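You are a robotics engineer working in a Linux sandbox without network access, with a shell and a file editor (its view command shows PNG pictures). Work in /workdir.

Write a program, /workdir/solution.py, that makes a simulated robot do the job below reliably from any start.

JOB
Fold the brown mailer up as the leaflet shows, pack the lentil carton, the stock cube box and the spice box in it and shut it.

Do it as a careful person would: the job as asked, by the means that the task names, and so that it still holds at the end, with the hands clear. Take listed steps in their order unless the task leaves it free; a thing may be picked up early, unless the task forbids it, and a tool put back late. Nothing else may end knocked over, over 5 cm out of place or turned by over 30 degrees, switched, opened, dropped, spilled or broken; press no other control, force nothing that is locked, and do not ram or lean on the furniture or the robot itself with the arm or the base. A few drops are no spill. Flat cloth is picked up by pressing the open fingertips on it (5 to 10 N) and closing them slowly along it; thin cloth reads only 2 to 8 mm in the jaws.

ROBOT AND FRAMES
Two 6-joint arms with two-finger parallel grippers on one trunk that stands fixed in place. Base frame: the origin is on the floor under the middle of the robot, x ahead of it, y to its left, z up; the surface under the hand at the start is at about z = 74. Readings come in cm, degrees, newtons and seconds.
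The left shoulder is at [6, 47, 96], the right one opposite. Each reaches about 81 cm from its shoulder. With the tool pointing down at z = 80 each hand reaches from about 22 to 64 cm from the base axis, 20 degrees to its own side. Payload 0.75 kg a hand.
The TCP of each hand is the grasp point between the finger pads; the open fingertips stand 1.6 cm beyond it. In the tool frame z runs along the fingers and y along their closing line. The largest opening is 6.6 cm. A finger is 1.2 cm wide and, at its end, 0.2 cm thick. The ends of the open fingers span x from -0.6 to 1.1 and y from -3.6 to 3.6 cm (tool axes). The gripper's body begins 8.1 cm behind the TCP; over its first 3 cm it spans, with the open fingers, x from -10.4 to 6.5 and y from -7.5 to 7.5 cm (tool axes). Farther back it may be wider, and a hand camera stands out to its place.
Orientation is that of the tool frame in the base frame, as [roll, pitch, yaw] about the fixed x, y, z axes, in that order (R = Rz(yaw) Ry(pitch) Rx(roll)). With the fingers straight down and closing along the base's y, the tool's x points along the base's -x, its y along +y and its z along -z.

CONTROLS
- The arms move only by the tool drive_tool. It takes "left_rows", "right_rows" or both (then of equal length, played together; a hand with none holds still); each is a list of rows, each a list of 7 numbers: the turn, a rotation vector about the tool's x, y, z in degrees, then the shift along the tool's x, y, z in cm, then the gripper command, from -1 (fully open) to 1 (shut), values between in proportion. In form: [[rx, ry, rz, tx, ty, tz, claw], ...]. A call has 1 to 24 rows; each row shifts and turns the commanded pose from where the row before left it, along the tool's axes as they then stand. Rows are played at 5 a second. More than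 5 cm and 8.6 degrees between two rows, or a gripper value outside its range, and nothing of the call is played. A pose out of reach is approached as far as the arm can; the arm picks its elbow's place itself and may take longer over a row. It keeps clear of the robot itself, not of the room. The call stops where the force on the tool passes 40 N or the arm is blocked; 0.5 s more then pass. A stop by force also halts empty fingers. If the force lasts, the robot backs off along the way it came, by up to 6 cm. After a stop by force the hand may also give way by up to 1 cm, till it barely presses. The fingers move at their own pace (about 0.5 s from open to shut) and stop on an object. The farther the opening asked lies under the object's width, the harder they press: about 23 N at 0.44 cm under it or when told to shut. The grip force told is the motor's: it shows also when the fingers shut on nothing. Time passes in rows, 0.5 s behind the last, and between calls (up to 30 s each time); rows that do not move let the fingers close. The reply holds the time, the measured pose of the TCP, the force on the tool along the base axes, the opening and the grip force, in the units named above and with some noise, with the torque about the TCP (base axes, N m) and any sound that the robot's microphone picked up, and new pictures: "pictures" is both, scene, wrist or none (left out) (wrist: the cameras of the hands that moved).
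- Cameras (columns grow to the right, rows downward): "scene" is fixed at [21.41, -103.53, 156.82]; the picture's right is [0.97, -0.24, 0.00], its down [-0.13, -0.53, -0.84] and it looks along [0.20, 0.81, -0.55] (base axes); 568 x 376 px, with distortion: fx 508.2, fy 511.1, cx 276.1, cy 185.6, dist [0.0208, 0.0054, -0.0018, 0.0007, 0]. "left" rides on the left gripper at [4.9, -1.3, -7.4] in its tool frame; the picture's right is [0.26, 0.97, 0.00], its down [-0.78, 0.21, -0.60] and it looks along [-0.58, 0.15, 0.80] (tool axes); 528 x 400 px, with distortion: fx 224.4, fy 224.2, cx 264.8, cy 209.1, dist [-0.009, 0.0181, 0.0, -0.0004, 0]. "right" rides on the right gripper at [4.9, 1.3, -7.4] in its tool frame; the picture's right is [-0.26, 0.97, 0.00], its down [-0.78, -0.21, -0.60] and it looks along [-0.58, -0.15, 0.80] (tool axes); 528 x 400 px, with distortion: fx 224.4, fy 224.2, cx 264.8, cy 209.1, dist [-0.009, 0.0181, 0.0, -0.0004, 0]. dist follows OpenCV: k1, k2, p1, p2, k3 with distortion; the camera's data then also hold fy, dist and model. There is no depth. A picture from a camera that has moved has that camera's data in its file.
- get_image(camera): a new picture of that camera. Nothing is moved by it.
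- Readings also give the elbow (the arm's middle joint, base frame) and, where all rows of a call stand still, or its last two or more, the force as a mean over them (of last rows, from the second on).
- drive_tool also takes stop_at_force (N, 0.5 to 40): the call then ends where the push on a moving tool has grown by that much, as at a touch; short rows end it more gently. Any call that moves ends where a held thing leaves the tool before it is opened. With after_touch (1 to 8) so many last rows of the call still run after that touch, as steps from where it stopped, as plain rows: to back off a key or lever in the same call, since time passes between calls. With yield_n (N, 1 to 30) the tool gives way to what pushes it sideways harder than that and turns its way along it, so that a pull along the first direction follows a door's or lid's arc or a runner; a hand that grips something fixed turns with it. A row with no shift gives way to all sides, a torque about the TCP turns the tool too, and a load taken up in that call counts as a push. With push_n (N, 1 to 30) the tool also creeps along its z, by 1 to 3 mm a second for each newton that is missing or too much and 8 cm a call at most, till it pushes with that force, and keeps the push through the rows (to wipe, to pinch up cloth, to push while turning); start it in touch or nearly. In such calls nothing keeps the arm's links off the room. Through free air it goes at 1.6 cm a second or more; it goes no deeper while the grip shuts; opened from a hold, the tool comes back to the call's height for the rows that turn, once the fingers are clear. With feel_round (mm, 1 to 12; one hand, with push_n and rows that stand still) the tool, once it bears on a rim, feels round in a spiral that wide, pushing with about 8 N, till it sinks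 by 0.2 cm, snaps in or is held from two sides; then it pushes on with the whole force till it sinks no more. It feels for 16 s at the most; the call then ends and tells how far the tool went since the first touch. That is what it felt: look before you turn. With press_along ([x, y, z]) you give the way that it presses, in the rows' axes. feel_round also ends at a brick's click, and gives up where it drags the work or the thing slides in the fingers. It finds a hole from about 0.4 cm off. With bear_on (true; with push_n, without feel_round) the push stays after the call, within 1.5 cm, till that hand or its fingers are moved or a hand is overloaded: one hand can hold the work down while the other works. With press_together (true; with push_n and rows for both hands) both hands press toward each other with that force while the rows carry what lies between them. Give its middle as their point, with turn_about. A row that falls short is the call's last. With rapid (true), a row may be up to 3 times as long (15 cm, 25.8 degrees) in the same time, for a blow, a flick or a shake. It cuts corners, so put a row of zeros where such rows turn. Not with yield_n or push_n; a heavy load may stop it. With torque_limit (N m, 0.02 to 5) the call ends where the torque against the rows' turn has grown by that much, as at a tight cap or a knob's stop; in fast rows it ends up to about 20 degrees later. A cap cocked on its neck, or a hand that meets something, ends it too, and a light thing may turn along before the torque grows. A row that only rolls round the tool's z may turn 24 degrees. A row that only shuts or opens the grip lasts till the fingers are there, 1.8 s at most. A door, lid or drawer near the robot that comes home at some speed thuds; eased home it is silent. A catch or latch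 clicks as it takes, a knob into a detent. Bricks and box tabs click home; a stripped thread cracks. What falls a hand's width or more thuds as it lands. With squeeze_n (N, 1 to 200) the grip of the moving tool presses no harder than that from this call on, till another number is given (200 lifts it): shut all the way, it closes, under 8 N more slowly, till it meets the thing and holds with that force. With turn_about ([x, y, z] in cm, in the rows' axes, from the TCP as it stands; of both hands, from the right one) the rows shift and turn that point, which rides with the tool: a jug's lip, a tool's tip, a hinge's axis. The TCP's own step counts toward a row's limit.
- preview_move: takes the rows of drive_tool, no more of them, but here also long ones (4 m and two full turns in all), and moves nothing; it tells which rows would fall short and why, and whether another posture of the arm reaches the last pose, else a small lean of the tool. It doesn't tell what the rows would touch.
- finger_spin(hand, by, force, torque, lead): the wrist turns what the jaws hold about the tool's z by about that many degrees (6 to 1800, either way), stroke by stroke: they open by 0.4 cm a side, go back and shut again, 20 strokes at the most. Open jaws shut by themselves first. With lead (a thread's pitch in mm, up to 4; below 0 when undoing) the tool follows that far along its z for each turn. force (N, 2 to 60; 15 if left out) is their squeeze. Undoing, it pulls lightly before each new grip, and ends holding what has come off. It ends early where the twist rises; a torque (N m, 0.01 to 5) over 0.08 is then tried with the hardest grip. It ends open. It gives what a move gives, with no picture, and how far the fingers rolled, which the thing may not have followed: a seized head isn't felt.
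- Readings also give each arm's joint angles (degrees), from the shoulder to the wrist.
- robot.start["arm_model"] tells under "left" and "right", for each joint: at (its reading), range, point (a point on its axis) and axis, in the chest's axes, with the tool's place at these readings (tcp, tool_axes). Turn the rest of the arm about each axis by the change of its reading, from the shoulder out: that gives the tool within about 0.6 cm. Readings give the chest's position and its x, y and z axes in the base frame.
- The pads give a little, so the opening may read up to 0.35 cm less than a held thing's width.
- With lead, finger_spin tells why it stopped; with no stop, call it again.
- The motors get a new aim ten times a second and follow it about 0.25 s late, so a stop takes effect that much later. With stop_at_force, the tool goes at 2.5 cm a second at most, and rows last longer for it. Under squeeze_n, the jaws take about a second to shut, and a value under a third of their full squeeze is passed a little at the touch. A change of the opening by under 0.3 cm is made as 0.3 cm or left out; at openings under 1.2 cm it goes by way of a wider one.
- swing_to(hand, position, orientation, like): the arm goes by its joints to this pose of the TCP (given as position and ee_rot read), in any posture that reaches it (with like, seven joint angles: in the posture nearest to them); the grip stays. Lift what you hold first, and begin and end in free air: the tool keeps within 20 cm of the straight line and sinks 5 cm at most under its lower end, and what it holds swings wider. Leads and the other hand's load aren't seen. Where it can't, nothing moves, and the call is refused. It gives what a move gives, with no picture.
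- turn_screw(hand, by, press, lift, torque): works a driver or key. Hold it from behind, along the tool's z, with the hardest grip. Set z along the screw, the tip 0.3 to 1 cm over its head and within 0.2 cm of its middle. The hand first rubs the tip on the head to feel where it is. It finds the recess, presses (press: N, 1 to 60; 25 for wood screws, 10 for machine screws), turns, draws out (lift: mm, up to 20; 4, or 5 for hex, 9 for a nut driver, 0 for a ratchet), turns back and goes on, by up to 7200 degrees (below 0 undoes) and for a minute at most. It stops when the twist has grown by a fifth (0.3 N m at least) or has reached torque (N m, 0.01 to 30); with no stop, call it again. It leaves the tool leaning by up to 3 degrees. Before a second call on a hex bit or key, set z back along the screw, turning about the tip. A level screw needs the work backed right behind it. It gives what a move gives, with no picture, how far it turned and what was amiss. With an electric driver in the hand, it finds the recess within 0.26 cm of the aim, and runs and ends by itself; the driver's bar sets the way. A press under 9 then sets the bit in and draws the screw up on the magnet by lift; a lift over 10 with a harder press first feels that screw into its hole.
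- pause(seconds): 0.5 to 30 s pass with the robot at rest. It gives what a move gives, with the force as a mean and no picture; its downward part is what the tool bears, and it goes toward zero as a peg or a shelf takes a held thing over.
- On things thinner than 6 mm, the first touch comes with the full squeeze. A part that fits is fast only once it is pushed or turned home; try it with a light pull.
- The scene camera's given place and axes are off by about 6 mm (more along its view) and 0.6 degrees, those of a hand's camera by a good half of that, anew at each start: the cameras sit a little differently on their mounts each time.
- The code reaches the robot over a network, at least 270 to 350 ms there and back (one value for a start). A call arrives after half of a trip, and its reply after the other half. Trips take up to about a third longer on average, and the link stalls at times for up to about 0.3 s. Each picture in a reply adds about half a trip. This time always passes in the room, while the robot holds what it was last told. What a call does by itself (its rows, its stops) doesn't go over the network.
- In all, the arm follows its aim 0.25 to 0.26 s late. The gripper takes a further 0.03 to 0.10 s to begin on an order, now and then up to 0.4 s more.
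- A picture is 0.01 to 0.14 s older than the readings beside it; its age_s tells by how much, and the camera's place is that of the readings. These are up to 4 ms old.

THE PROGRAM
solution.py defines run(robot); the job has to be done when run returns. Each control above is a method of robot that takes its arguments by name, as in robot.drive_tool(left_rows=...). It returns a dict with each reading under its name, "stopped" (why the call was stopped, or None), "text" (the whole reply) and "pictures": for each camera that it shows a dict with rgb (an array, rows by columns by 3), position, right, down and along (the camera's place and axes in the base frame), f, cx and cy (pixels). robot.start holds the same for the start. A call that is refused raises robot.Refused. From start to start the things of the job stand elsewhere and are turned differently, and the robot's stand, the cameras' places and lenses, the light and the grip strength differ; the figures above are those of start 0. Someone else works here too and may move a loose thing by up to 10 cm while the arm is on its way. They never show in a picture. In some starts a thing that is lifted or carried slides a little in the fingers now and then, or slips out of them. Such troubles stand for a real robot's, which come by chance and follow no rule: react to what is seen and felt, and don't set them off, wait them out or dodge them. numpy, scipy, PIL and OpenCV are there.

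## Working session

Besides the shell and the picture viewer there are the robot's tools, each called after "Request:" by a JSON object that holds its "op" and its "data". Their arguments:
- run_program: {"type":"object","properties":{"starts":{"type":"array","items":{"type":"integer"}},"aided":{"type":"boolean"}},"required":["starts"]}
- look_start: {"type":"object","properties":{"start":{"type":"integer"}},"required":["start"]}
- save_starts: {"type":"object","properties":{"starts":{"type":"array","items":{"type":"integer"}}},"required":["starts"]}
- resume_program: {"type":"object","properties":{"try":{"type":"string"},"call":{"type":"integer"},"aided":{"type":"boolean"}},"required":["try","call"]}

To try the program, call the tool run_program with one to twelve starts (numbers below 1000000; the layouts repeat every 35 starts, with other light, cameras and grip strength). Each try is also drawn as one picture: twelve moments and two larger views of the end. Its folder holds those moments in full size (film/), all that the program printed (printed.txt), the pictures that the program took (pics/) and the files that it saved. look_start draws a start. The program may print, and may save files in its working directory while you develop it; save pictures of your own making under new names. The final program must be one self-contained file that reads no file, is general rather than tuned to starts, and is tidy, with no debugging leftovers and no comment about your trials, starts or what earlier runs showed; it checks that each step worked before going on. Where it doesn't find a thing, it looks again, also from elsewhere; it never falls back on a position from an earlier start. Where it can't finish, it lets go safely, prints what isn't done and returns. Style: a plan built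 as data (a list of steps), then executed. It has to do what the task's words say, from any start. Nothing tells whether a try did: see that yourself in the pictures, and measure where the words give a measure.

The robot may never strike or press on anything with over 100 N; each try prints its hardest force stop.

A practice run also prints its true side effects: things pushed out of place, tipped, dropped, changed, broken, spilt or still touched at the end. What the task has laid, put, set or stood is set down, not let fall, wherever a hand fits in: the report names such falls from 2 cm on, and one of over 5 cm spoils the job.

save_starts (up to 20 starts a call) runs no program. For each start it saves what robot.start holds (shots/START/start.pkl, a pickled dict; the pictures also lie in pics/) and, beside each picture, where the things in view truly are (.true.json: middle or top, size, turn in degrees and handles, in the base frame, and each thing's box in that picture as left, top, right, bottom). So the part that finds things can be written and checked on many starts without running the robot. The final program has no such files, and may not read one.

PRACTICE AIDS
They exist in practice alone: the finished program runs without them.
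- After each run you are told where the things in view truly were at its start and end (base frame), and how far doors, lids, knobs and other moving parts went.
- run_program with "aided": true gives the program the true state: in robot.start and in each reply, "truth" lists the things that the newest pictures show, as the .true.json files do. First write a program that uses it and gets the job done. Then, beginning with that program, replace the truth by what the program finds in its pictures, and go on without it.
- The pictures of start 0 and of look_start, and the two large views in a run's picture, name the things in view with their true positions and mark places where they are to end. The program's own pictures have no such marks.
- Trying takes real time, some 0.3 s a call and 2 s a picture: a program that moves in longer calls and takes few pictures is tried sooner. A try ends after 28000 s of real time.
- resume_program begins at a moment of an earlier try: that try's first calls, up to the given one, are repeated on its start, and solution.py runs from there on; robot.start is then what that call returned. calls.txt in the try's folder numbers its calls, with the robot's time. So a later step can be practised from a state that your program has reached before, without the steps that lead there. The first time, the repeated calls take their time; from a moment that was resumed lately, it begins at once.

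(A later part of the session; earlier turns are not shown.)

```bash
cd /workdir && cat src/c_cam.py src/d_arm.py
```

```text
# ---------------------------------------------------------------- pictures

class Picture:
    """A picture with its lens.  Its frame (x right, y down, z along) is the best estimate so far."""

    def __init__(self, data, frame, hand=None, joints=None):
        self.rgb = np.asarray(data["rgb"], np.float32)
        self.focal = vec(data["f"], data.get("fy", data["f"]))
        self.centre = vec(data["cx"], data["cy"])
        self.dist = np.array(data.get("dist", np.zeros(5)), float)
        self.frame, self.hand, self.joints = frame, hand, joints
        self.size = vec(self.rgb.shape[1], self.rgb.shape[0])
        self.grey = self.rgb.mean(axis=2)
        self.warmth = (self.rgb[..., 0] - self.rgb[..., 2]) / (self.grey + 15)
        self.green = (self.rgb[..., 1] - (self.rgb[..., 0] + self.rgb[..., 2]) / 2) / (self.grey + 15)
        black = (self.rgb[..., 0] < 85) & (self.rgb[..., 0] - self.rgb[..., 2] < 12 + 0.3 * self.grey)
        robot = cv2.morphologyEx(black.astype(np.uint8), cv2.MORPH_OPEN, np.ones((6, 6), np.uint8))
        self.free = 1.0 - cv2.dilate(robot, np.ones((7, 7), np.uint8))
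        self.cool, self.warm = self.table_and_card_warmth()

    def table_and_card_warmth(self):
        """The two colours that fill the work area, under this camera's colour cast."""
        pixels = np.stack(np.meshgrid(np.arange(4, self.size[0], 5), np.arange(4, self.size[1], 5)), axis=-1)
        spots = self.on_level(pixels, TABLE)
        warmth = self.sample(self.warmth, pixels)
        use = ((abs(spots[..., 0] - 41) < 23) & (abs(spots[..., 1]) < 34) & (self.sample(self.grey, pixels) > 105)
               & (abs(self.sample(self.green, pixels)) < 0.07) & (abs(warmth - 0.12) < 0.35))
        warmth, cool, warm = warmth[use], -0.04, 0.26
        for _ in range(4):
            low = warmth < cool + 0.14
            cool = np.median(warmth[low]) if low.sum() > 25 else cool
            warm = np.percentile(warmth[~low], 35) if (~low).sum() > 25 else cool + 0.3
        return cool, float(np.clip(warm, cool + 0.2, cool + 0.36))

    def on_level(self, pixels, z):
        rays = self.rays(pixels) @ self.frame.R.T
        return self.frame.p + rays * ((z - self.frame.p[2]) / np.minimum(rays[..., 2:], -1e-3))

    def project(self, points, frame=None):
        q = (frame or self.frame).into(points)
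        xy = q[..., :2] / np.maximum(q[..., 2:], 0.5)
        xy = xy / np.maximum(1, np.linalg.norm(xy, axis=-1, keepdims=True) / 2.0)
        x, y = xy[..., 0], xy[..., 1]
        k1, k2, p1, p2, k3 = self.dist
        r2 = x * x + y * y
        radial = 1 + r2 * (k1 + r2 * (k2 + r2 * k3))
        bent = np.stack([x * radial + 2 * p1 * x * y + p2 * (r2 + 2 * x * x),
                         y * radial + 2 * p2 * x * y + p1 * (r2 + 2 * y * y)], axis=-1)
        return np.where(q[..., 2:] > 0.5, bent * self.focal + self.centre, -1000.0)

    def rays(self, pixels):
        """Unit directions through these pixels, in the camera's axes."""
        pixels = np.asarray(pixels, float)
        plain = ((pixels - self.centre) / self.focal).reshape(-1, 1, 2)
        xy = cv2.undistortPoints(plain, np.eye(3), self.dist).reshape(pixels.shape)
        return unit(np.concatenate([xy, np.ones_like(xy[..., :1])], axis=-1))

    def inside(self, pixels, margin=3):
        return ((pixels > margin) & (pixels < self.size - 1 - margin)).all(axis=-1)

    @staticmethod
    def sample(image, pixels):
        return map_coordinates(image, [pixels[..., 1], pixels[..., 0]], order=1, mode="nearest")

    def normals(self, points, tangents, outward, frame=None):
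        """Pixels of edge points, and the unit normals of the edge there that point outward."""
        pixels = self.project(points, frame)
        along = self.project(points + 0.01 * tangents, frame) - pixels + 1e-9
        normal = unit(along[:, ::-1] * (1, -1))
        side = ((self.project(points + 0.01 * outward, frame) - pixels) * normal).sum(axis=1)
        return pixels, normal * np.where(side < 0, -1, 1)[:, None]


def given_frame(data):
    return Frame(data["position"], nearest_rotation(np.array([data["right"], data["down"], data["along"]]).T))


def find_steps(profiles, offsets, width, allowed=None):
    """Where each profile falls most steeply (to a fraction of a sample), and by how much."""
    total = np.cumsum(np.pad(profiles, ((0, 0), (width + 1, width)), mode="edge"), axis=1)
    n = profiles.shape[1]
    fall = (total[:, width:width + n] - total[:, :n] - total[:, 2 * width + 1:] + total[:, width + 1:width + 1 + n]) / width
    score = fall * (1 - 0.35 * (offsets / offsets[-1]) ** 2)
    best = np.clip((score if allowed is None else np.where(allowed, score, -1e3)).argmax(axis=1), 1, n - 2)
    rows = np.arange(len(best))
    a, b, c = (fall[rows, best + k] for k in (-1, 0, 1))
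    fraction = np.clip((a - c) / (2 * np.minimum(a - 2 * b + c, -1e-9)), -1, 1)
    peak = (b >= a) & (b >= c) & (True if allowed is None else allowed[rows, best])
    return offsets[best] + fraction * (offsets[1] - offsets[0]), np.where(peak, b, 0.0)


def finger_edges(opening):
    """Points on the outline of both fingers as a hand camera sees it, in the tool's frame."""
    points, tangents, outward = [], [], []
    for s in (-1, 1):
        near, far, back, pad, middle = (vec(x, s * (opening / 2 + y), z) for x, y, z in (
            (0.892, 0.034, 1.737), (-0.094, -0.005, 1.643), (1.708, 1.663, -2.2), (-1.56, 0.383, -2.6),
            (0.3, 0.5, -0.5)))
        for a, b, shares in ((near, far, np.linspace(0.2, 0.8, 6)), (near, back, np.linspace(0.05, 0.95, 12)),
                             (far, pad, np.linspace(0.05, 0.95, 12))):
            for share in shares:
                points.append(a + share * (b - a))
                tangents.append(unit(b - a))
                outward.append(unit(points[-1] - middle))
    return np.array(points), np.array(tangents), np.array(outward)


def fit_mount(picture, mount, opening):
    """Where the camera truly sits on the hand, from the dark fingers in its picture."""
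    points, tangents, outward = finger_edges(opening)
    spread = vec(0.3, 0.3, 0.35, 0.22, 0.22, 0.22)
    change = np.zeros(6)
    for reach in (32, 24, 14, 8, 4, 3):
        pixels, normal = picture.normals(points, tangents, outward, mount.nudged(change))
        offsets = np.arange(-reach, reach + 0.1, 0.5)
        grey = picture.sample(picture.grey, pixels[:, None] + offsets[:, None] * normal[:, None])
        dark = np.roll(grey, 5, axis=1) < 80
        shift, fall = find_steps(-grey, offsets, 3, dark if reach > 4 else None)
        seen = pixels + shift[:, None] * normal
        weight = (fall > 25) / 0.4

        def gaps(x):
            return ((picture.project(points, mount.nudged(x)) - seen) * normal).sum(axis=1)
        for _ in range(3):
            robust = weight / np.sqrt(1 + (gaps(change) / (0.2 * reach)) ** 2)
            change, _ = least_squares(lambda x: np.r_[gaps(x) * robust, x / spread], change, 1)
    return mount.nudged(change), np.mean((weight > 0) & (abs(gaps(change)) < 1))


def skyline(picture, box, angles):
    """The edge points of the mailer that this picture should show against the background."""
    frames = panel_frames(angles)
    eye = box.into(picture.frame.p)
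    names, flat, points, tangents, outward = [], [], [], [], []
    for name, frame in frames.items():
        edge, normal = EDGES[name]
        names += [name] * len(edge)
        tangent = np.cross(normal, [0, 0, 1])
        sight = unit(edge - frame.into(eye))
        across = unit(np.cross(sight, tangent))
        across *= np.where((across * normal).sum(axis=1) < 0, -1, 1)[:, None]
        facing = (sight * normal).sum(axis=1) < 0
        lift = np.sign(across[:, 2]) * np.where(facing, 0.25, 1.0) * CARD / 2
        flat.append(edge + lift[:, None] * vec(0, 0, 1))
        points.append(frame.out(flat[-1]))
        tangents.append(tangent @ frame.R.T)
        outward.append(across @ frame.R.T)
    flat, points, tangents, outward = map(np.concatenate, (flat, points, tangents, outward))
    distance = np.linalg.norm(points - eye, axis=1)
    keep = picture.inside(picture.project(box.out(points)))
    for gap in (0.25, 0.6):
        keep &= np.isinf(first_hit(frames, eye, unit(points + gap * outward - eye))[0])
    keep &= abs(first_hit(frames, eye, unit(points - 0.3 * outward - eye))[0] - distance) < 3
    return np.array(names)[keep], flat[keep], points[keep], tangents[keep], outward[keep]


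def measure_skyline(picture, box, angles, reach):
    """Looks along the edge normals for the step from brown card to the cooler background."""
    names, flat, points, tangents, outward = skyline(picture, box, angles)
    if not len(names):
        return names, flat, np.zeros((0, 2)), np.zeros((0, 2))
    pixels, normal = picture.normals(box.out(points), tangents @ box.R.T, outward @ box.R.T)
    offsets = np.arange(-reach - 1, reach + 1.1, 0.5)
    line = pixels[:, None] + offsets[:, None] * normal[:, None]
    warmth = picture.sample(picture.warmth, line)
    clear = (picture.sample(picture.free, line) > 0.99) & picture.inside(line)
    shift, fall = find_steps(np.clip(warmth, picture.cool, picture.warm), offsets, 4, clear)
    good = fall > 0.4 * (picture.warm - picture.cool)
    return names[good], flat[good], (pixels + shift[:, None] * normal)[good], normal[good]


# ---------------------------------------------------------------- arms

JOINTS = [0, 1, 3, 4, 5, 6]
TIP = Frame([0.4, 0, 1.68])
WIDEST = 6.6
FRICTION = vec(0.15, 0, 0.38, 0.17, 0.21, 0.12)
FRICTION_PER_LEVER = vec(0, 0.0165, 0, 0, 0, 0)
SAG_PER_LEVER = vec(0, 0.022, 0.016, 0.047, 0.025, 0)
STIFFNESS = vec(110, 670, 575, 200, 95, 26)


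def read_frame(reply, hand):
    roll, pitch, yaw = reply[hand + "_ee_rot"]
    return Frame(reply[hand + "_position"], rot_z(yaw) @ rot_y(pitch) @ rot_x(roll))


def roll_pitch_yaw(R):
    return np.degrees([np.arctan2(R[2, 1], R[2, 2]), -np.arcsin(R[2, 0]), np.arctan2(R[1, 0], R[0, 0])]).tolist()


class Arm:
    """The kinematics of one arm, and what has been learnt about how far its readings are off."""

    def __init__(self, hand, start):
        model = start["arm_model"][hand]
        chest = Frame(start["chest position"], nearest_rotation(np.array(start["chest axes"]).T))
        self.hand = hand
        self.rest = np.array(model["at"])[JOINTS]
        self.limits = np.array(model["range"])[JOINTS]
        self.points = chest.out(np.array(model["point"])[JOINTS])
        self.axes = unit(np.array(model["axis"])[JOINTS] @ chest.R.T)
        self.rest_tool = chest @ Frame(model["tcp"], nearest_rotation(np.array(model["tool_axes"]).T))
        self.errors = np.zeros(12)
        self.joints = self.rest
        self.read(start)
        self.mount = self.nominal(self.joints).inverse() @ given_frame(start["pictures"][hand])
        self.command = read_frame(start, hand)
        self.aim = self.joints.copy()
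        self.lag = np.zeros(6)
        self.push = np.zeros(3)
        self.opening = WIDEST

    def read(self, reply):
        guess = np.array(reply[self.hand + "_joint angles"])[JOINTS]
        exact, _ = self.solve(read_frame(reply, self.hand), guess)
        self.joints = exact if abs(exact - guess).max() < 1 else guess
        self.width = reply[self.hand + "_width"]
        self.force = np.array(reply[self.hand + "_wrist_force"])

    def chain(self, joints):
        frame, points, axes = Frame(), [], []
        for point, axis, angle in zip(self.points, self.axes, joints - self.rest):
            points.append(frame.out(point))
            axes.append(frame.R @ axis)
            R = turn(axis * angle)
            frame = frame @ Frame(point - R @ point, R)
        return frame @ self.rest_tool, np.array(points), np.array(axes)

    def nominal(self, joints):
        return self.chain(joints)[0]

    def solve(self, tool, joints):
        """Joint angles near the given ones that put the tool there, and by how much they miss."""
        for _ in range(60):
            now, points, axes = self.chain(joints)
            miss = np.r_[tool.p - now.p, 20 * np.radians(rotvec(tool.R @ now.R.T))]
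            if np.linalg.norm(miss) < 0.003:
                break
            J = np.r_[np.cross(axes, now.p - points).T, 20 * axes.T]
            step = np.degrees(np.linalg.solve(J.T @ J + 0.3 * np.eye(6), J.T @ miss))
            joints = np.clip(joints + step * min(1, 15 / abs(step).max()), *self.limits.T)
        return joints, np.linalg.norm(miss)

    def levers(self, joints):
        """The lever of the hand's weight about each joint."""
        tool, points, axes = self.chain(joints)
        return (np.cross(tool.out([0, 0, -10]) - points, [0, 0, -1]) * axes).sum(axis=1)

    def friction(self, joints):
        """By how much each joint trails its command."""
        return FRICTION + FRICTION_PER_LEVER * abs(self.levers(joints))

    def lead(self, lag, joints, new):
        """How far the command has to be ahead of each joint after this step."""
        friction = self.friction(new)
        return np.clip(lag + 8 * (new - joints), -friction, friction)

    def slip(self, joints, errors):
        """True minus read joint angles: an offset for each, and a sag that grows with the lever of the hand."""
        sag = np.zeros(6)
        sag[[1, 2, 4]] = errors[6:9] * self.levers(joints)[[1, 2, 4]] / (50, 30, 10)
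        return errors[:6] + sag

    def true_tool(self, joints, errors=None):
        errors = self.errors if errors is None else errors
        return self.nominal(joints + self.slip(joints, errors)) @ Frame(errors[9:12])

    def joints_for(self, tip, near):
        """The readings at which the fingertips truly stand there."""
        true, miss = self.solve(tip @ TIP.inverse() @ Frame(-self.errors[9:12]), near + self.slip(near, self.errors))
        return true - self.slip(true - self.errors[:6], self.errors), miss

    def command_for(self, joints, lag, push):
        """The pose to ask for, so that the soft joints come to these angles and the tips push with that force."""
        tool, points, axes = self.chain(joints)
        give = np.cross(axes, tool.out(TIP.p) - points) @ push / STIFFNESS
        return self.nominal(joints + lag - SAG_PER_LEVER * self.levers(joints) + give)

    @property
    def tip(self):
        return self.true_tool(self.joints) @ TIP
```

```bash
cd /workdir && cat src/e_cell.py src/f_find.py src/dev.py
```

```text
# ---------------------------------------------------------------- moving and looking

class Goal:
    """Where the fingertips are to be, how far open, how fast they go there (cm a row) and their push (N)."""

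    def __init__(self, tip, opening=None, pace=2.5, push=(0, 0, 0)):
        self.tip, self.opening, self.pace, self.push = tip, opening, pace, np.asarray(push, float)


class Cell:
    """The robot, with its estimates of its own errors and of where the mailer is."""

    def __init__(self, robot):
        self.robot = robot
        self.reply = robot.start
        self.arms = {hand: Arm(hand, robot.start) for hand in HANDS}
        self.scene = given_frame(robot.start["pictures"]["scene"])
        self.box = None
        self.angles = {}
        self.views = []

    def take(self, reply):
        if "left_position" in reply:
            self.reply = reply
            for arm in self.arms.values():
                arm.read(reply)
        return reply

    def picture(self, camera, reply=None):
        data = (reply or self.take(self.robot.get_image(camera=camera)))["pictures"][camera]
        if camera == "scene":
            return Picture(data, self.scene)
        arm = self.arms[camera]
        return Picture(data, arm.true_tool(arm.joints) @ arm.mount, camera, arm.joints)

    def planned_tip(self, hand):
        arm = self.arms[hand]
        return arm.true_tool(arm.aim) @ TIP

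    def sample_paths(self, paths):
        """One (tip, opening, push) a row for each hand; the hands pass their n-th goals together."""
        rows = {hand: [] for hand in paths}
        last = {hand: (self.planned_tip(hand), self.arms[hand].opening, self.arms[hand].push) for hand in paths}
        for index in range(max(map(len, paths.values()))):
            goals = {hand: path[min(index, len(path) - 1)] for hand, path in paths.items()}
            count = 1
            for hand, goal in goals.items():
                tip, _, push = last[hand]
                swing = np.linalg.norm(rotvec(tip.R.T @ goal.tip.R)) / min(7.0, 2 + 3 * goal.pace)
                travel = np.linalg.norm(goal.tip.p - tip.p) / goal.pace
                count = max(count, int(np.ceil(max(travel, swing, np.linalg.norm(goal.push - push) / 3) - 1e-6)))
            for hand, goal in goals.items():
                tip, opening, push = last[hand]
                last[hand] = (goal.tip, opening if goal.opening is None else goal.opening, goal.push)
                rows[hand] += [(tip.toward(goal.tip, share), last[hand][1], push + share * (goal.push - push))
                               for share in np.arange(1, count + 1) / count]
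        return rows

    def play(self, commands, **options):
        """Sends the hands through these commanded (frame, opening) pairs; returns why it stopped, if it did."""
        for first in range(0, len(next(iter(commands.values()))), 24):
            rows = {}
            for hand, frames in commands.items():
                arm, rows[hand + "_rows"] = self.arms[hand], []
                for frame, opening in frames[first:first + 24]:
                    step = arm.command.inverse() @ frame
                    spin = rotvec(step.R)
                    share = min(1, 8.5 / max(np.linalg.norm(spin), 1e-9), 4.9 / max(np.linalg.norm(step.p), 1e-9))
                    row = np.r_[share * spin, share * step.p, np.clip(1 - 2 * opening / WIDEST, -1, 1)]
                    rows[hand + "_rows"].append([float(v) for v in row])
                    arm.command, arm.opening = arm.command.nudged(np.r_[row[3:6], row[:3]]), opening
            reply = self.take(self.robot.drive_tool(pictures="none", **rows, **options))
            if reply["stopped"] or "out of reach" in reply["text"]:
                for hand in HANDS if reply["stopped"] else commands:
                    arm = self.arms[hand]
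                    arm.command, arm.aim = read_frame(reply, hand), arm.joints
                    arm.lag, arm.push = np.zeros(6), np.zeros(3)
                return reply["stopped"] or "out of reach"
        return None

    def move(self, settle=0, **given):
        """Moves through a list of goals for each hand named, leading each joint by its friction."""
        paths = {hand: given.pop(hand) for hand in HANDS if hand in given}
        commands, ends = {}, {}
        for hand, rows in self.sample_paths(paths).items():
            arm, commands[hand] = self.arms[hand], []
            joints, lag = arm.aim, arm.lag
            for tip, opening, push in rows:
                new, miss = arm.joints_for(tip, joints)
                if miss > 0.5:
                    raise Failed(f"the {hand} hand cannot reach {np.round(tip.p, 1)}")
                joints, lag = new, arm.lead(lag, joints, new)
                commands[hand].append((arm.command_for(joints, lag, push), opening))
            ends[hand] = (joints, lag, push)
        for hand, end in ends.items():
            self.arms[hand].aim, self.arms[hand].lag, self.arms[hand].push = end
        stopped = self.play(commands, **given)
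        if settle and not stopped:
            self.settle(paths, settle)
        return stopped

    def swing(self, hand, tip, wrist=1):
        """Goes there by the joints, with the wrist bent the usual way (1) or the other way (-1)."""
        arm = self.arms[hand]
        for roll in (0, -120, 120):
            joints, miss = arm.joints_for(tip, vec(35, 30, 110, 30 if wrist > 0 else -90, 45 * wrist, roll))
            if miss < 0.1 and joints[4] * wrist > 0:
                break
        else:
            raise Failed(f"the {hand} hand cannot reach {np.round(tip.p, 1)}")
        lag = arm.lead(0, arm.joints, joints)
        command = arm.command_for(joints, lag, np.zeros(3))
        self.take(self.robot.swing_to(hand=hand, position=command.p.tolist(), orientation=roll_pitch_yaw(command.R),
                                      like=np.insert(joints, 2, 0).tolist()))
        arm.command, arm.aim, arm.lag, arm.push = command, joints, lag, np.zeros(3)

    def settle(self, hands, tolerance):
        """Pushes the joints that friction has left short of their aim."""
        for _ in range(5):
            commands = {}
            for hand in hands:
                arm = self.arms[hand]
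                if np.linalg.norm(arm.tip.p - self.planned_tip(hand).p) > tolerance:
                    short, friction = arm.aim - arm.joints, arm.friction(arm.aim)
                    leading = np.sign(short) * arm.lag > 0.6 * friction
                    pushed = np.where(leading, arm.lag + short, 0.85 * np.sign(short) * friction)
                    arm.lag = np.clip(np.where(abs(short) > 0.04, pushed, arm.lag), -friction - 1, friction + 1)
                    commands[hand] = [(arm.command_for(arm.aim, arm.lag, arm.push), arm.opening)]
            if not commands or self.play(commands):
                return


def tool_axes(pointing, camera_side):
    """The tool's axes with the fingers pointing that way and the hand camera toward that side."""
    z = unit(pointing)
    y = unit(np.cross(z, camera_side))
    return np.array([np.cross(y, z), y, z]).T


def posture(heading, lean=0.0, roll=0.0):
    """Fingers leaning by `lean` toward `heading` with the camera behind them, then rolled about themselves."""
    return rot_z(heading) @ rot_y(-lean) @ np.diag([-1.0, 1, -1]) @ rot_z(roll)


MIRROR = np.diag([1.0, -1, 1])


def sided(hand, p, R):
    """A pose written for the right hand, or its mirror image for the left."""
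    return Frame(p, R) if hand == "right" else Frame(MIRROR @ np.asarray(p, float), MIRROR @ R @ MIRROR)


# ---------------------------------------------------------------- finding the blank, and calibrating on it

def top_view(picture, z, step):
    """The pixels of a grid on a level plane, with which of them the picture shows."""
    x, y = np.meshgrid(np.arange(5, 80, step), np.arange(-50, 50, step), indexing="ij")
    grid = np.stack([x, y, np.full_like(x, z)], axis=-1)
    pixels = picture.project(grid)
    return grid, pixels, picture.inside(pixels) & (picture.sample(picture.free, pixels) > 0.99)


def find_blank(pictures):
    """The place of the flat blank that best matches the brown in these pictures, and how well it does."""
    step, evidence = 0.5, 0
    for picture in pictures:
        grid, pixels, shown = top_view(picture, TABLE + CARD, step)
        brown = (picture.sample(picture.warmth, pixels) - picture.cool) / (picture.warm - picture.cool)
        brown[(abs(picture.sample(picture.green, pixels)) > 0.09) | (brown > 2.2)] = 0
        evidence = evidence + shown * np.clip(2 * brown - 1, -1, 1)
    evidence = np.pad(np.clip(evidence, -1, 1), 64).astype(np.float32)
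    x, y = np.meshgrid(*[np.arange(-64, 65) * step] * 2, indexing="ij")
    best = (-1, None)
    for yaw in np.arange(-60, 61, 2.0):
        flat = np.stack([x, y, 0 * x], axis=-1) @ rot_z(yaw)
        card = np.any([in_panel(name, flat) for name in PANELS], axis=0).astype(np.uint8)
        rim = cv2.dilate(card, np.ones((9, 9), np.uint8)) - card
        match = cv2.matchTemplate(evidence, card.astype(np.float32) - rim, cv2.TM_CCORR) / (card.sum() + rim.sum())
        index = np.unravel_index(match.argmax(), match.shape)
        if match[index] > best[0]:
            best = (match[index], on_table(*grid[index][:2], yaw))
    return best[1], best[0]


def fit_camera(picture, box, angles, spread, reaches):
    """Moves the picture's frame till the mailer's edges fit; returns the fit's information and its size."""
    start, change = picture.frame, np.zeros(6)
    for reach in reaches:
        _, flat, seen, normal = measure_skyline(picture, box, angles, reach)
        points = box.out(flat)

        def gaps(x):
            return ((picture.project(points, start.nudged(x)) - seen) * normal).sum(axis=1)
        for _ in range(3):
            weight = 1 / (1 + (gaps(change) / (0.25 * reach)) ** 2)
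            change, information = least_squares(lambda x: np.r_[gaps(x) * weight, x / spread], change, 1)
        picture.frame = start.nudged(change)
    return information, int((abs(gaps(change)) < 0.7).sum())


def add_view(cell, picture, rough):
    """Keeps a picture of the flat blank for the calibration, if enough of its outline fits."""
    spread = vec(0.8, 0.8, 0.8, 2.5, 2.5, 2.5) if rough else vec(0.4, 0.4, 0.4, 1, 1, 1)
    information, count = fit_camera(picture, cell.box, {}, spread, (24, 16, 10, 6, 3, 3) if rough else (10, 6, 3, 3))
    if count >= 50:
        floor = np.diag(vec(0.05, 0.05, 0.05, 0.15, 0.15, 0.15) ** 2) * (1 if picture.hand else 0.05)
        weight = np.linalg.cholesky(np.linalg.inv(np.linalg.inv(information) + floor)).T
        cell.views.append((picture.hand, picture.joints, cell.box.inverse() @ picture.frame, weight))
    return count >= 50


def calibrate(cell):
    """Fits both arms' errors, the scene camera and the blank's place to all views of the flat blank."""
    scene = given_frame(cell.robot.start["pictures"]["scene"])
    spread = np.r_[np.tile([1.0, 1.0, 1.2, 2.5, 2.0, 2.5, 0.3, 0.3, 0.3, 0.06, 0.06, 0.12], 2),
                   [0.5, 0.5, 0.8, 0.4, 0.4, 0.4], [20, 20, 40]]
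    start = cell.box

    def unpack(x):
        return {"left": x[:12], "right": x[12:24]}, scene.nudged(x[24:30]), start.nudged([*x[30:32], 0, 0, 0, x[32]])

    def misfits(x):
        errors, scene_frame, box = unpack(x)
        result = []
        for hand, joints, seen, weight in cell.views:
            arm = cell.arms.get(hand)
            camera = arm.true_tool(joints, errors[hand]) @ arm.mount if hand else scene_frame
            gap = (box @ seen).inverse() @ camera
            result.append(weight @ np.r_[gap.p, rotvec(gap.R)])
        return np.array(result)

    x, trust = np.zeros(33), np.ones((len(cell.views), 1))
    for _ in range(4):
        x, _ = least_squares(lambda x: np.r_[(misfits(x) * trust).ravel(), x / spread], x, 1)
        sizes = np.linalg.norm(misfits(x), axis=1, keepdims=True)
        trust = 1 / np.sqrt(1 + (sizes / 6) ** 2)
    errors, cell.scene, cell.box = unpack(x)
    for hand, arm in cell.arms.items():
        arm.errors = errors[hand]
    return sizes.ravel()


LOOKOUTS = [((-2, -17, 19), (50, -5, 0)), ((0, -15, 9), (90, 0, 0)), ((-1, -12, 9), (90, 35, 70)),
            ((-4, -8, 9), (10, 20, 0)), ((2, -10, 9), (70, 35, -60))]


def survey(cell):
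    """Finds the blank and learns each arm's errors from several views of it."""
    start = cell.robot.start
    for hand, arm in cell.arms.items():
        arm.mount, share = fit_mount(cell.picture(hand, start), arm.mount, arm.width)
        if share < 0.5:
            raise Failed(f"the {hand} camera does not show its fingers")
    pictures = [cell.picture(camera, start) for camera in ("scene", *HANDS)]
    cell.box, match = find_blank(pictures)
    for picture in pictures:
        add_view(cell, picture, True)
    calibrate(cell)
    for hand, arm in cell.arms.items():
        cell.swing(hand, arm.tip)
    for number, (p, angles) in enumerate(LOOKOUTS):
        centre = on_table(min(cell.box.p[0], 34), cell.box.p[1] / 2, 0)
        cell.move(**{hand: [Goal(centre @ sided(hand, p, posture(*angles)), WIDEST, 4)] for hand in HANDS})
        for hand in HANDS:
            add_view(cell, cell.picture(hand), number < 2)
        sizes = calibrate(cell)
    return match, sizes



# ================= dev harness
import pickle, traceback, base64, zlib
np.set_printoptions(linewidth=200, suppress=True, precision=1)
LOG = []
SHORT = {'front wall':'F','back wall':'B','lid':'lid','tuck flap':'flap'}
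LONG = {'front wall':'front','back wall':'back','lid':'lid','tuck flap':'flap'}
for _h in HANDS:
    for _a,_b,_c in (('front ear','fe','front ear'),('back ear','be','back ear'),('outer wall','o','outer'),('wall top','t','top'),('inner wall','i','inner'),('lid wing','w','wing')):
        SHORT[_h+' '+_a]=_h[0].upper()+_b; LONG[_h+' '+_a]=_h+' '+_c
class Counted:
    def __init__(s,robot,n): s.r,s.n,s.start,s.Refused=robot,n,robot.start,robot.Refused
    def __getattr__(s,k):
        f=getattr(s.r,k)
        def g(**a):
            s.n+=1; r=f(**a); i=r['text'].find('heard:')
            if i>=0: print('   ',r['text'][i:i+60].split('\n')[0])
            return r
        return g
def truth_of(reply): return {t['name']:t for t in reply.get('truth',[])}
def true_box(T):
    m=T.get('brown mailer')
    if not m: return None
    ys=[m['yaw']+90]
    for k,off in (('front wall',-90),('back wall',90),('left outer wall',0),('right outer wall',180)):
        t=T.get('brown mailer '+k)
        if t: ys.append((np.degrees(np.arctan2(t['axis'][1],t['axis'][0]))+off-ys[0]+180)%360-180+ys[0])
    return on_table(*m['centre'][:2],np.mean(ys))
def show(cell, tag, cams=('scene',), sync=True):
    T={}
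    for c in cams:
        r=cell.take(cell.robot.get_image(camera=c)); T.update(truth_of(r))
        pic=cell.picture(c,r)
        LOG.append(dict(tag=str(tag),cam=c,data=r['pictures'][c],frame=(pic.frame.p,pic.frame.R),box=(cell.box.p,cell.box.R),truth=truth_of(r),angles=dict(cell.angles),gauge=(cell.gauge.p,cell.gauge.R) if hasattr(cell,'gauge') else None,tips={h:(a.tip.p,a.tip.R,a.width) for h,a in cell.arms.items()}))
    m=T.get('brown mailer'); b=true_box(T)
    cell.true={v:T['brown mailer '+k]['now'] for k,v in LONG.items() if 'brown mailer '+k in T}
    s=' '.join(f"{v}={T['brown mailer '+k]['now']:.0f}" for k,v in SHORT.items() if 'brown mailer '+k in T and abs(T['brown mailer '+k]['now'])>=1)
    if b is not None:
        if not hasattr(cell,'gauge'): cell.gauge=cell.box@b.inverse()
        if sync: cell.box=cell.gauge@b
    print(f"[{tag}]", (f"{m['centre']} {rotvec(b.R)[2]:.1f}"+(f" t{m['tilt']}" if m['tilt'] else '') if m else ''), s)
    return T
def where(cell, tag='', hands=HANDS):
    print('  ',tag,' | '.join(f"{h[0]} {cell.box.into(cell.arms[h].tip.p)} e{cell.box.R.T@(cell.arms[h].tip.p-cell.planned_tip(h).p)} w{cell.arms[h].width} F{cell.arms[h].force.round(0)}" for h in hands), cell.reply['stopped'] or '')
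def checkpoint(cell,name):
    d={k:v for k,v in cell.__dict__.items() if k not in('robot','reply')}
    class P(pickle.Pickler):
        def persistent_id(s,o):
            if isinstance(o,(Frame,Arm)) or type(o).__name__ in ('Item',): return (type(o).__name__,o.__dict__)
    with open(f'state_{name}.pkl','wb') as f: P(f).dump((cell.robot.n,d))
    print(f'== checkpoint {name}: call {cell.robot.n}')
def restore(robot,blob):
    import io
    class U(pickle.Unpickler):
        def persistent_load(s,p):
            o=object.__new__(globals()[p[0]]); o.__dict__.update(p[1]); return o
    n,d=U(io.BytesIO(zlib.decompress(base64.b64decode(blob)))).load()
    cell=object.__new__(Cell); cell.__dict__.update(d); cell.robot=Counted(robot,n); cell.reply=robot.start; cell.take(robot.start)
    return cell
STATE=None
def run(robot):
    cell=restore(robot,STATE) if STATE else Cell(Counted(robot,0))
    try: experiment(cell)
    except Exception: print([l.strip()[-40:] for l in traceback.format_exc().split('\n') if 'File' in l or 'Error' in l or 'Failed:' in l][1:])
    pickle.dump(LOG,open('log.pkl','wb'))
def at(cell,hand,p,angles,opening=None,pace=2.5,finger=0,w=None,push=(0,0,0)):
    R=posture(*angles) if len(np.shape(angles))==1 else angles
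    p=np.array(p,float)-R[:,1]*finger*(opening if w is None else w or 0)/2 if finger else np.array(p,float)
    return Goal(cell.box@sided(hand,p,R),opening,pace,cell.box.R@sided(hand,push,R).p)
def go(cell,**k):
    s=cell.move(**k)
    if s and 'held thing' in s: print('   (left the tool)'); return s
    if s: t=cell.reply['text']; i=t.find('out of reach'); print('   STOP',s[:90],t[max(0,i-150):i+250] if i>=0 else ''); where(cell); show(cell,'stop',('scene','left','right')); raise Failed('stop')
    return s
```

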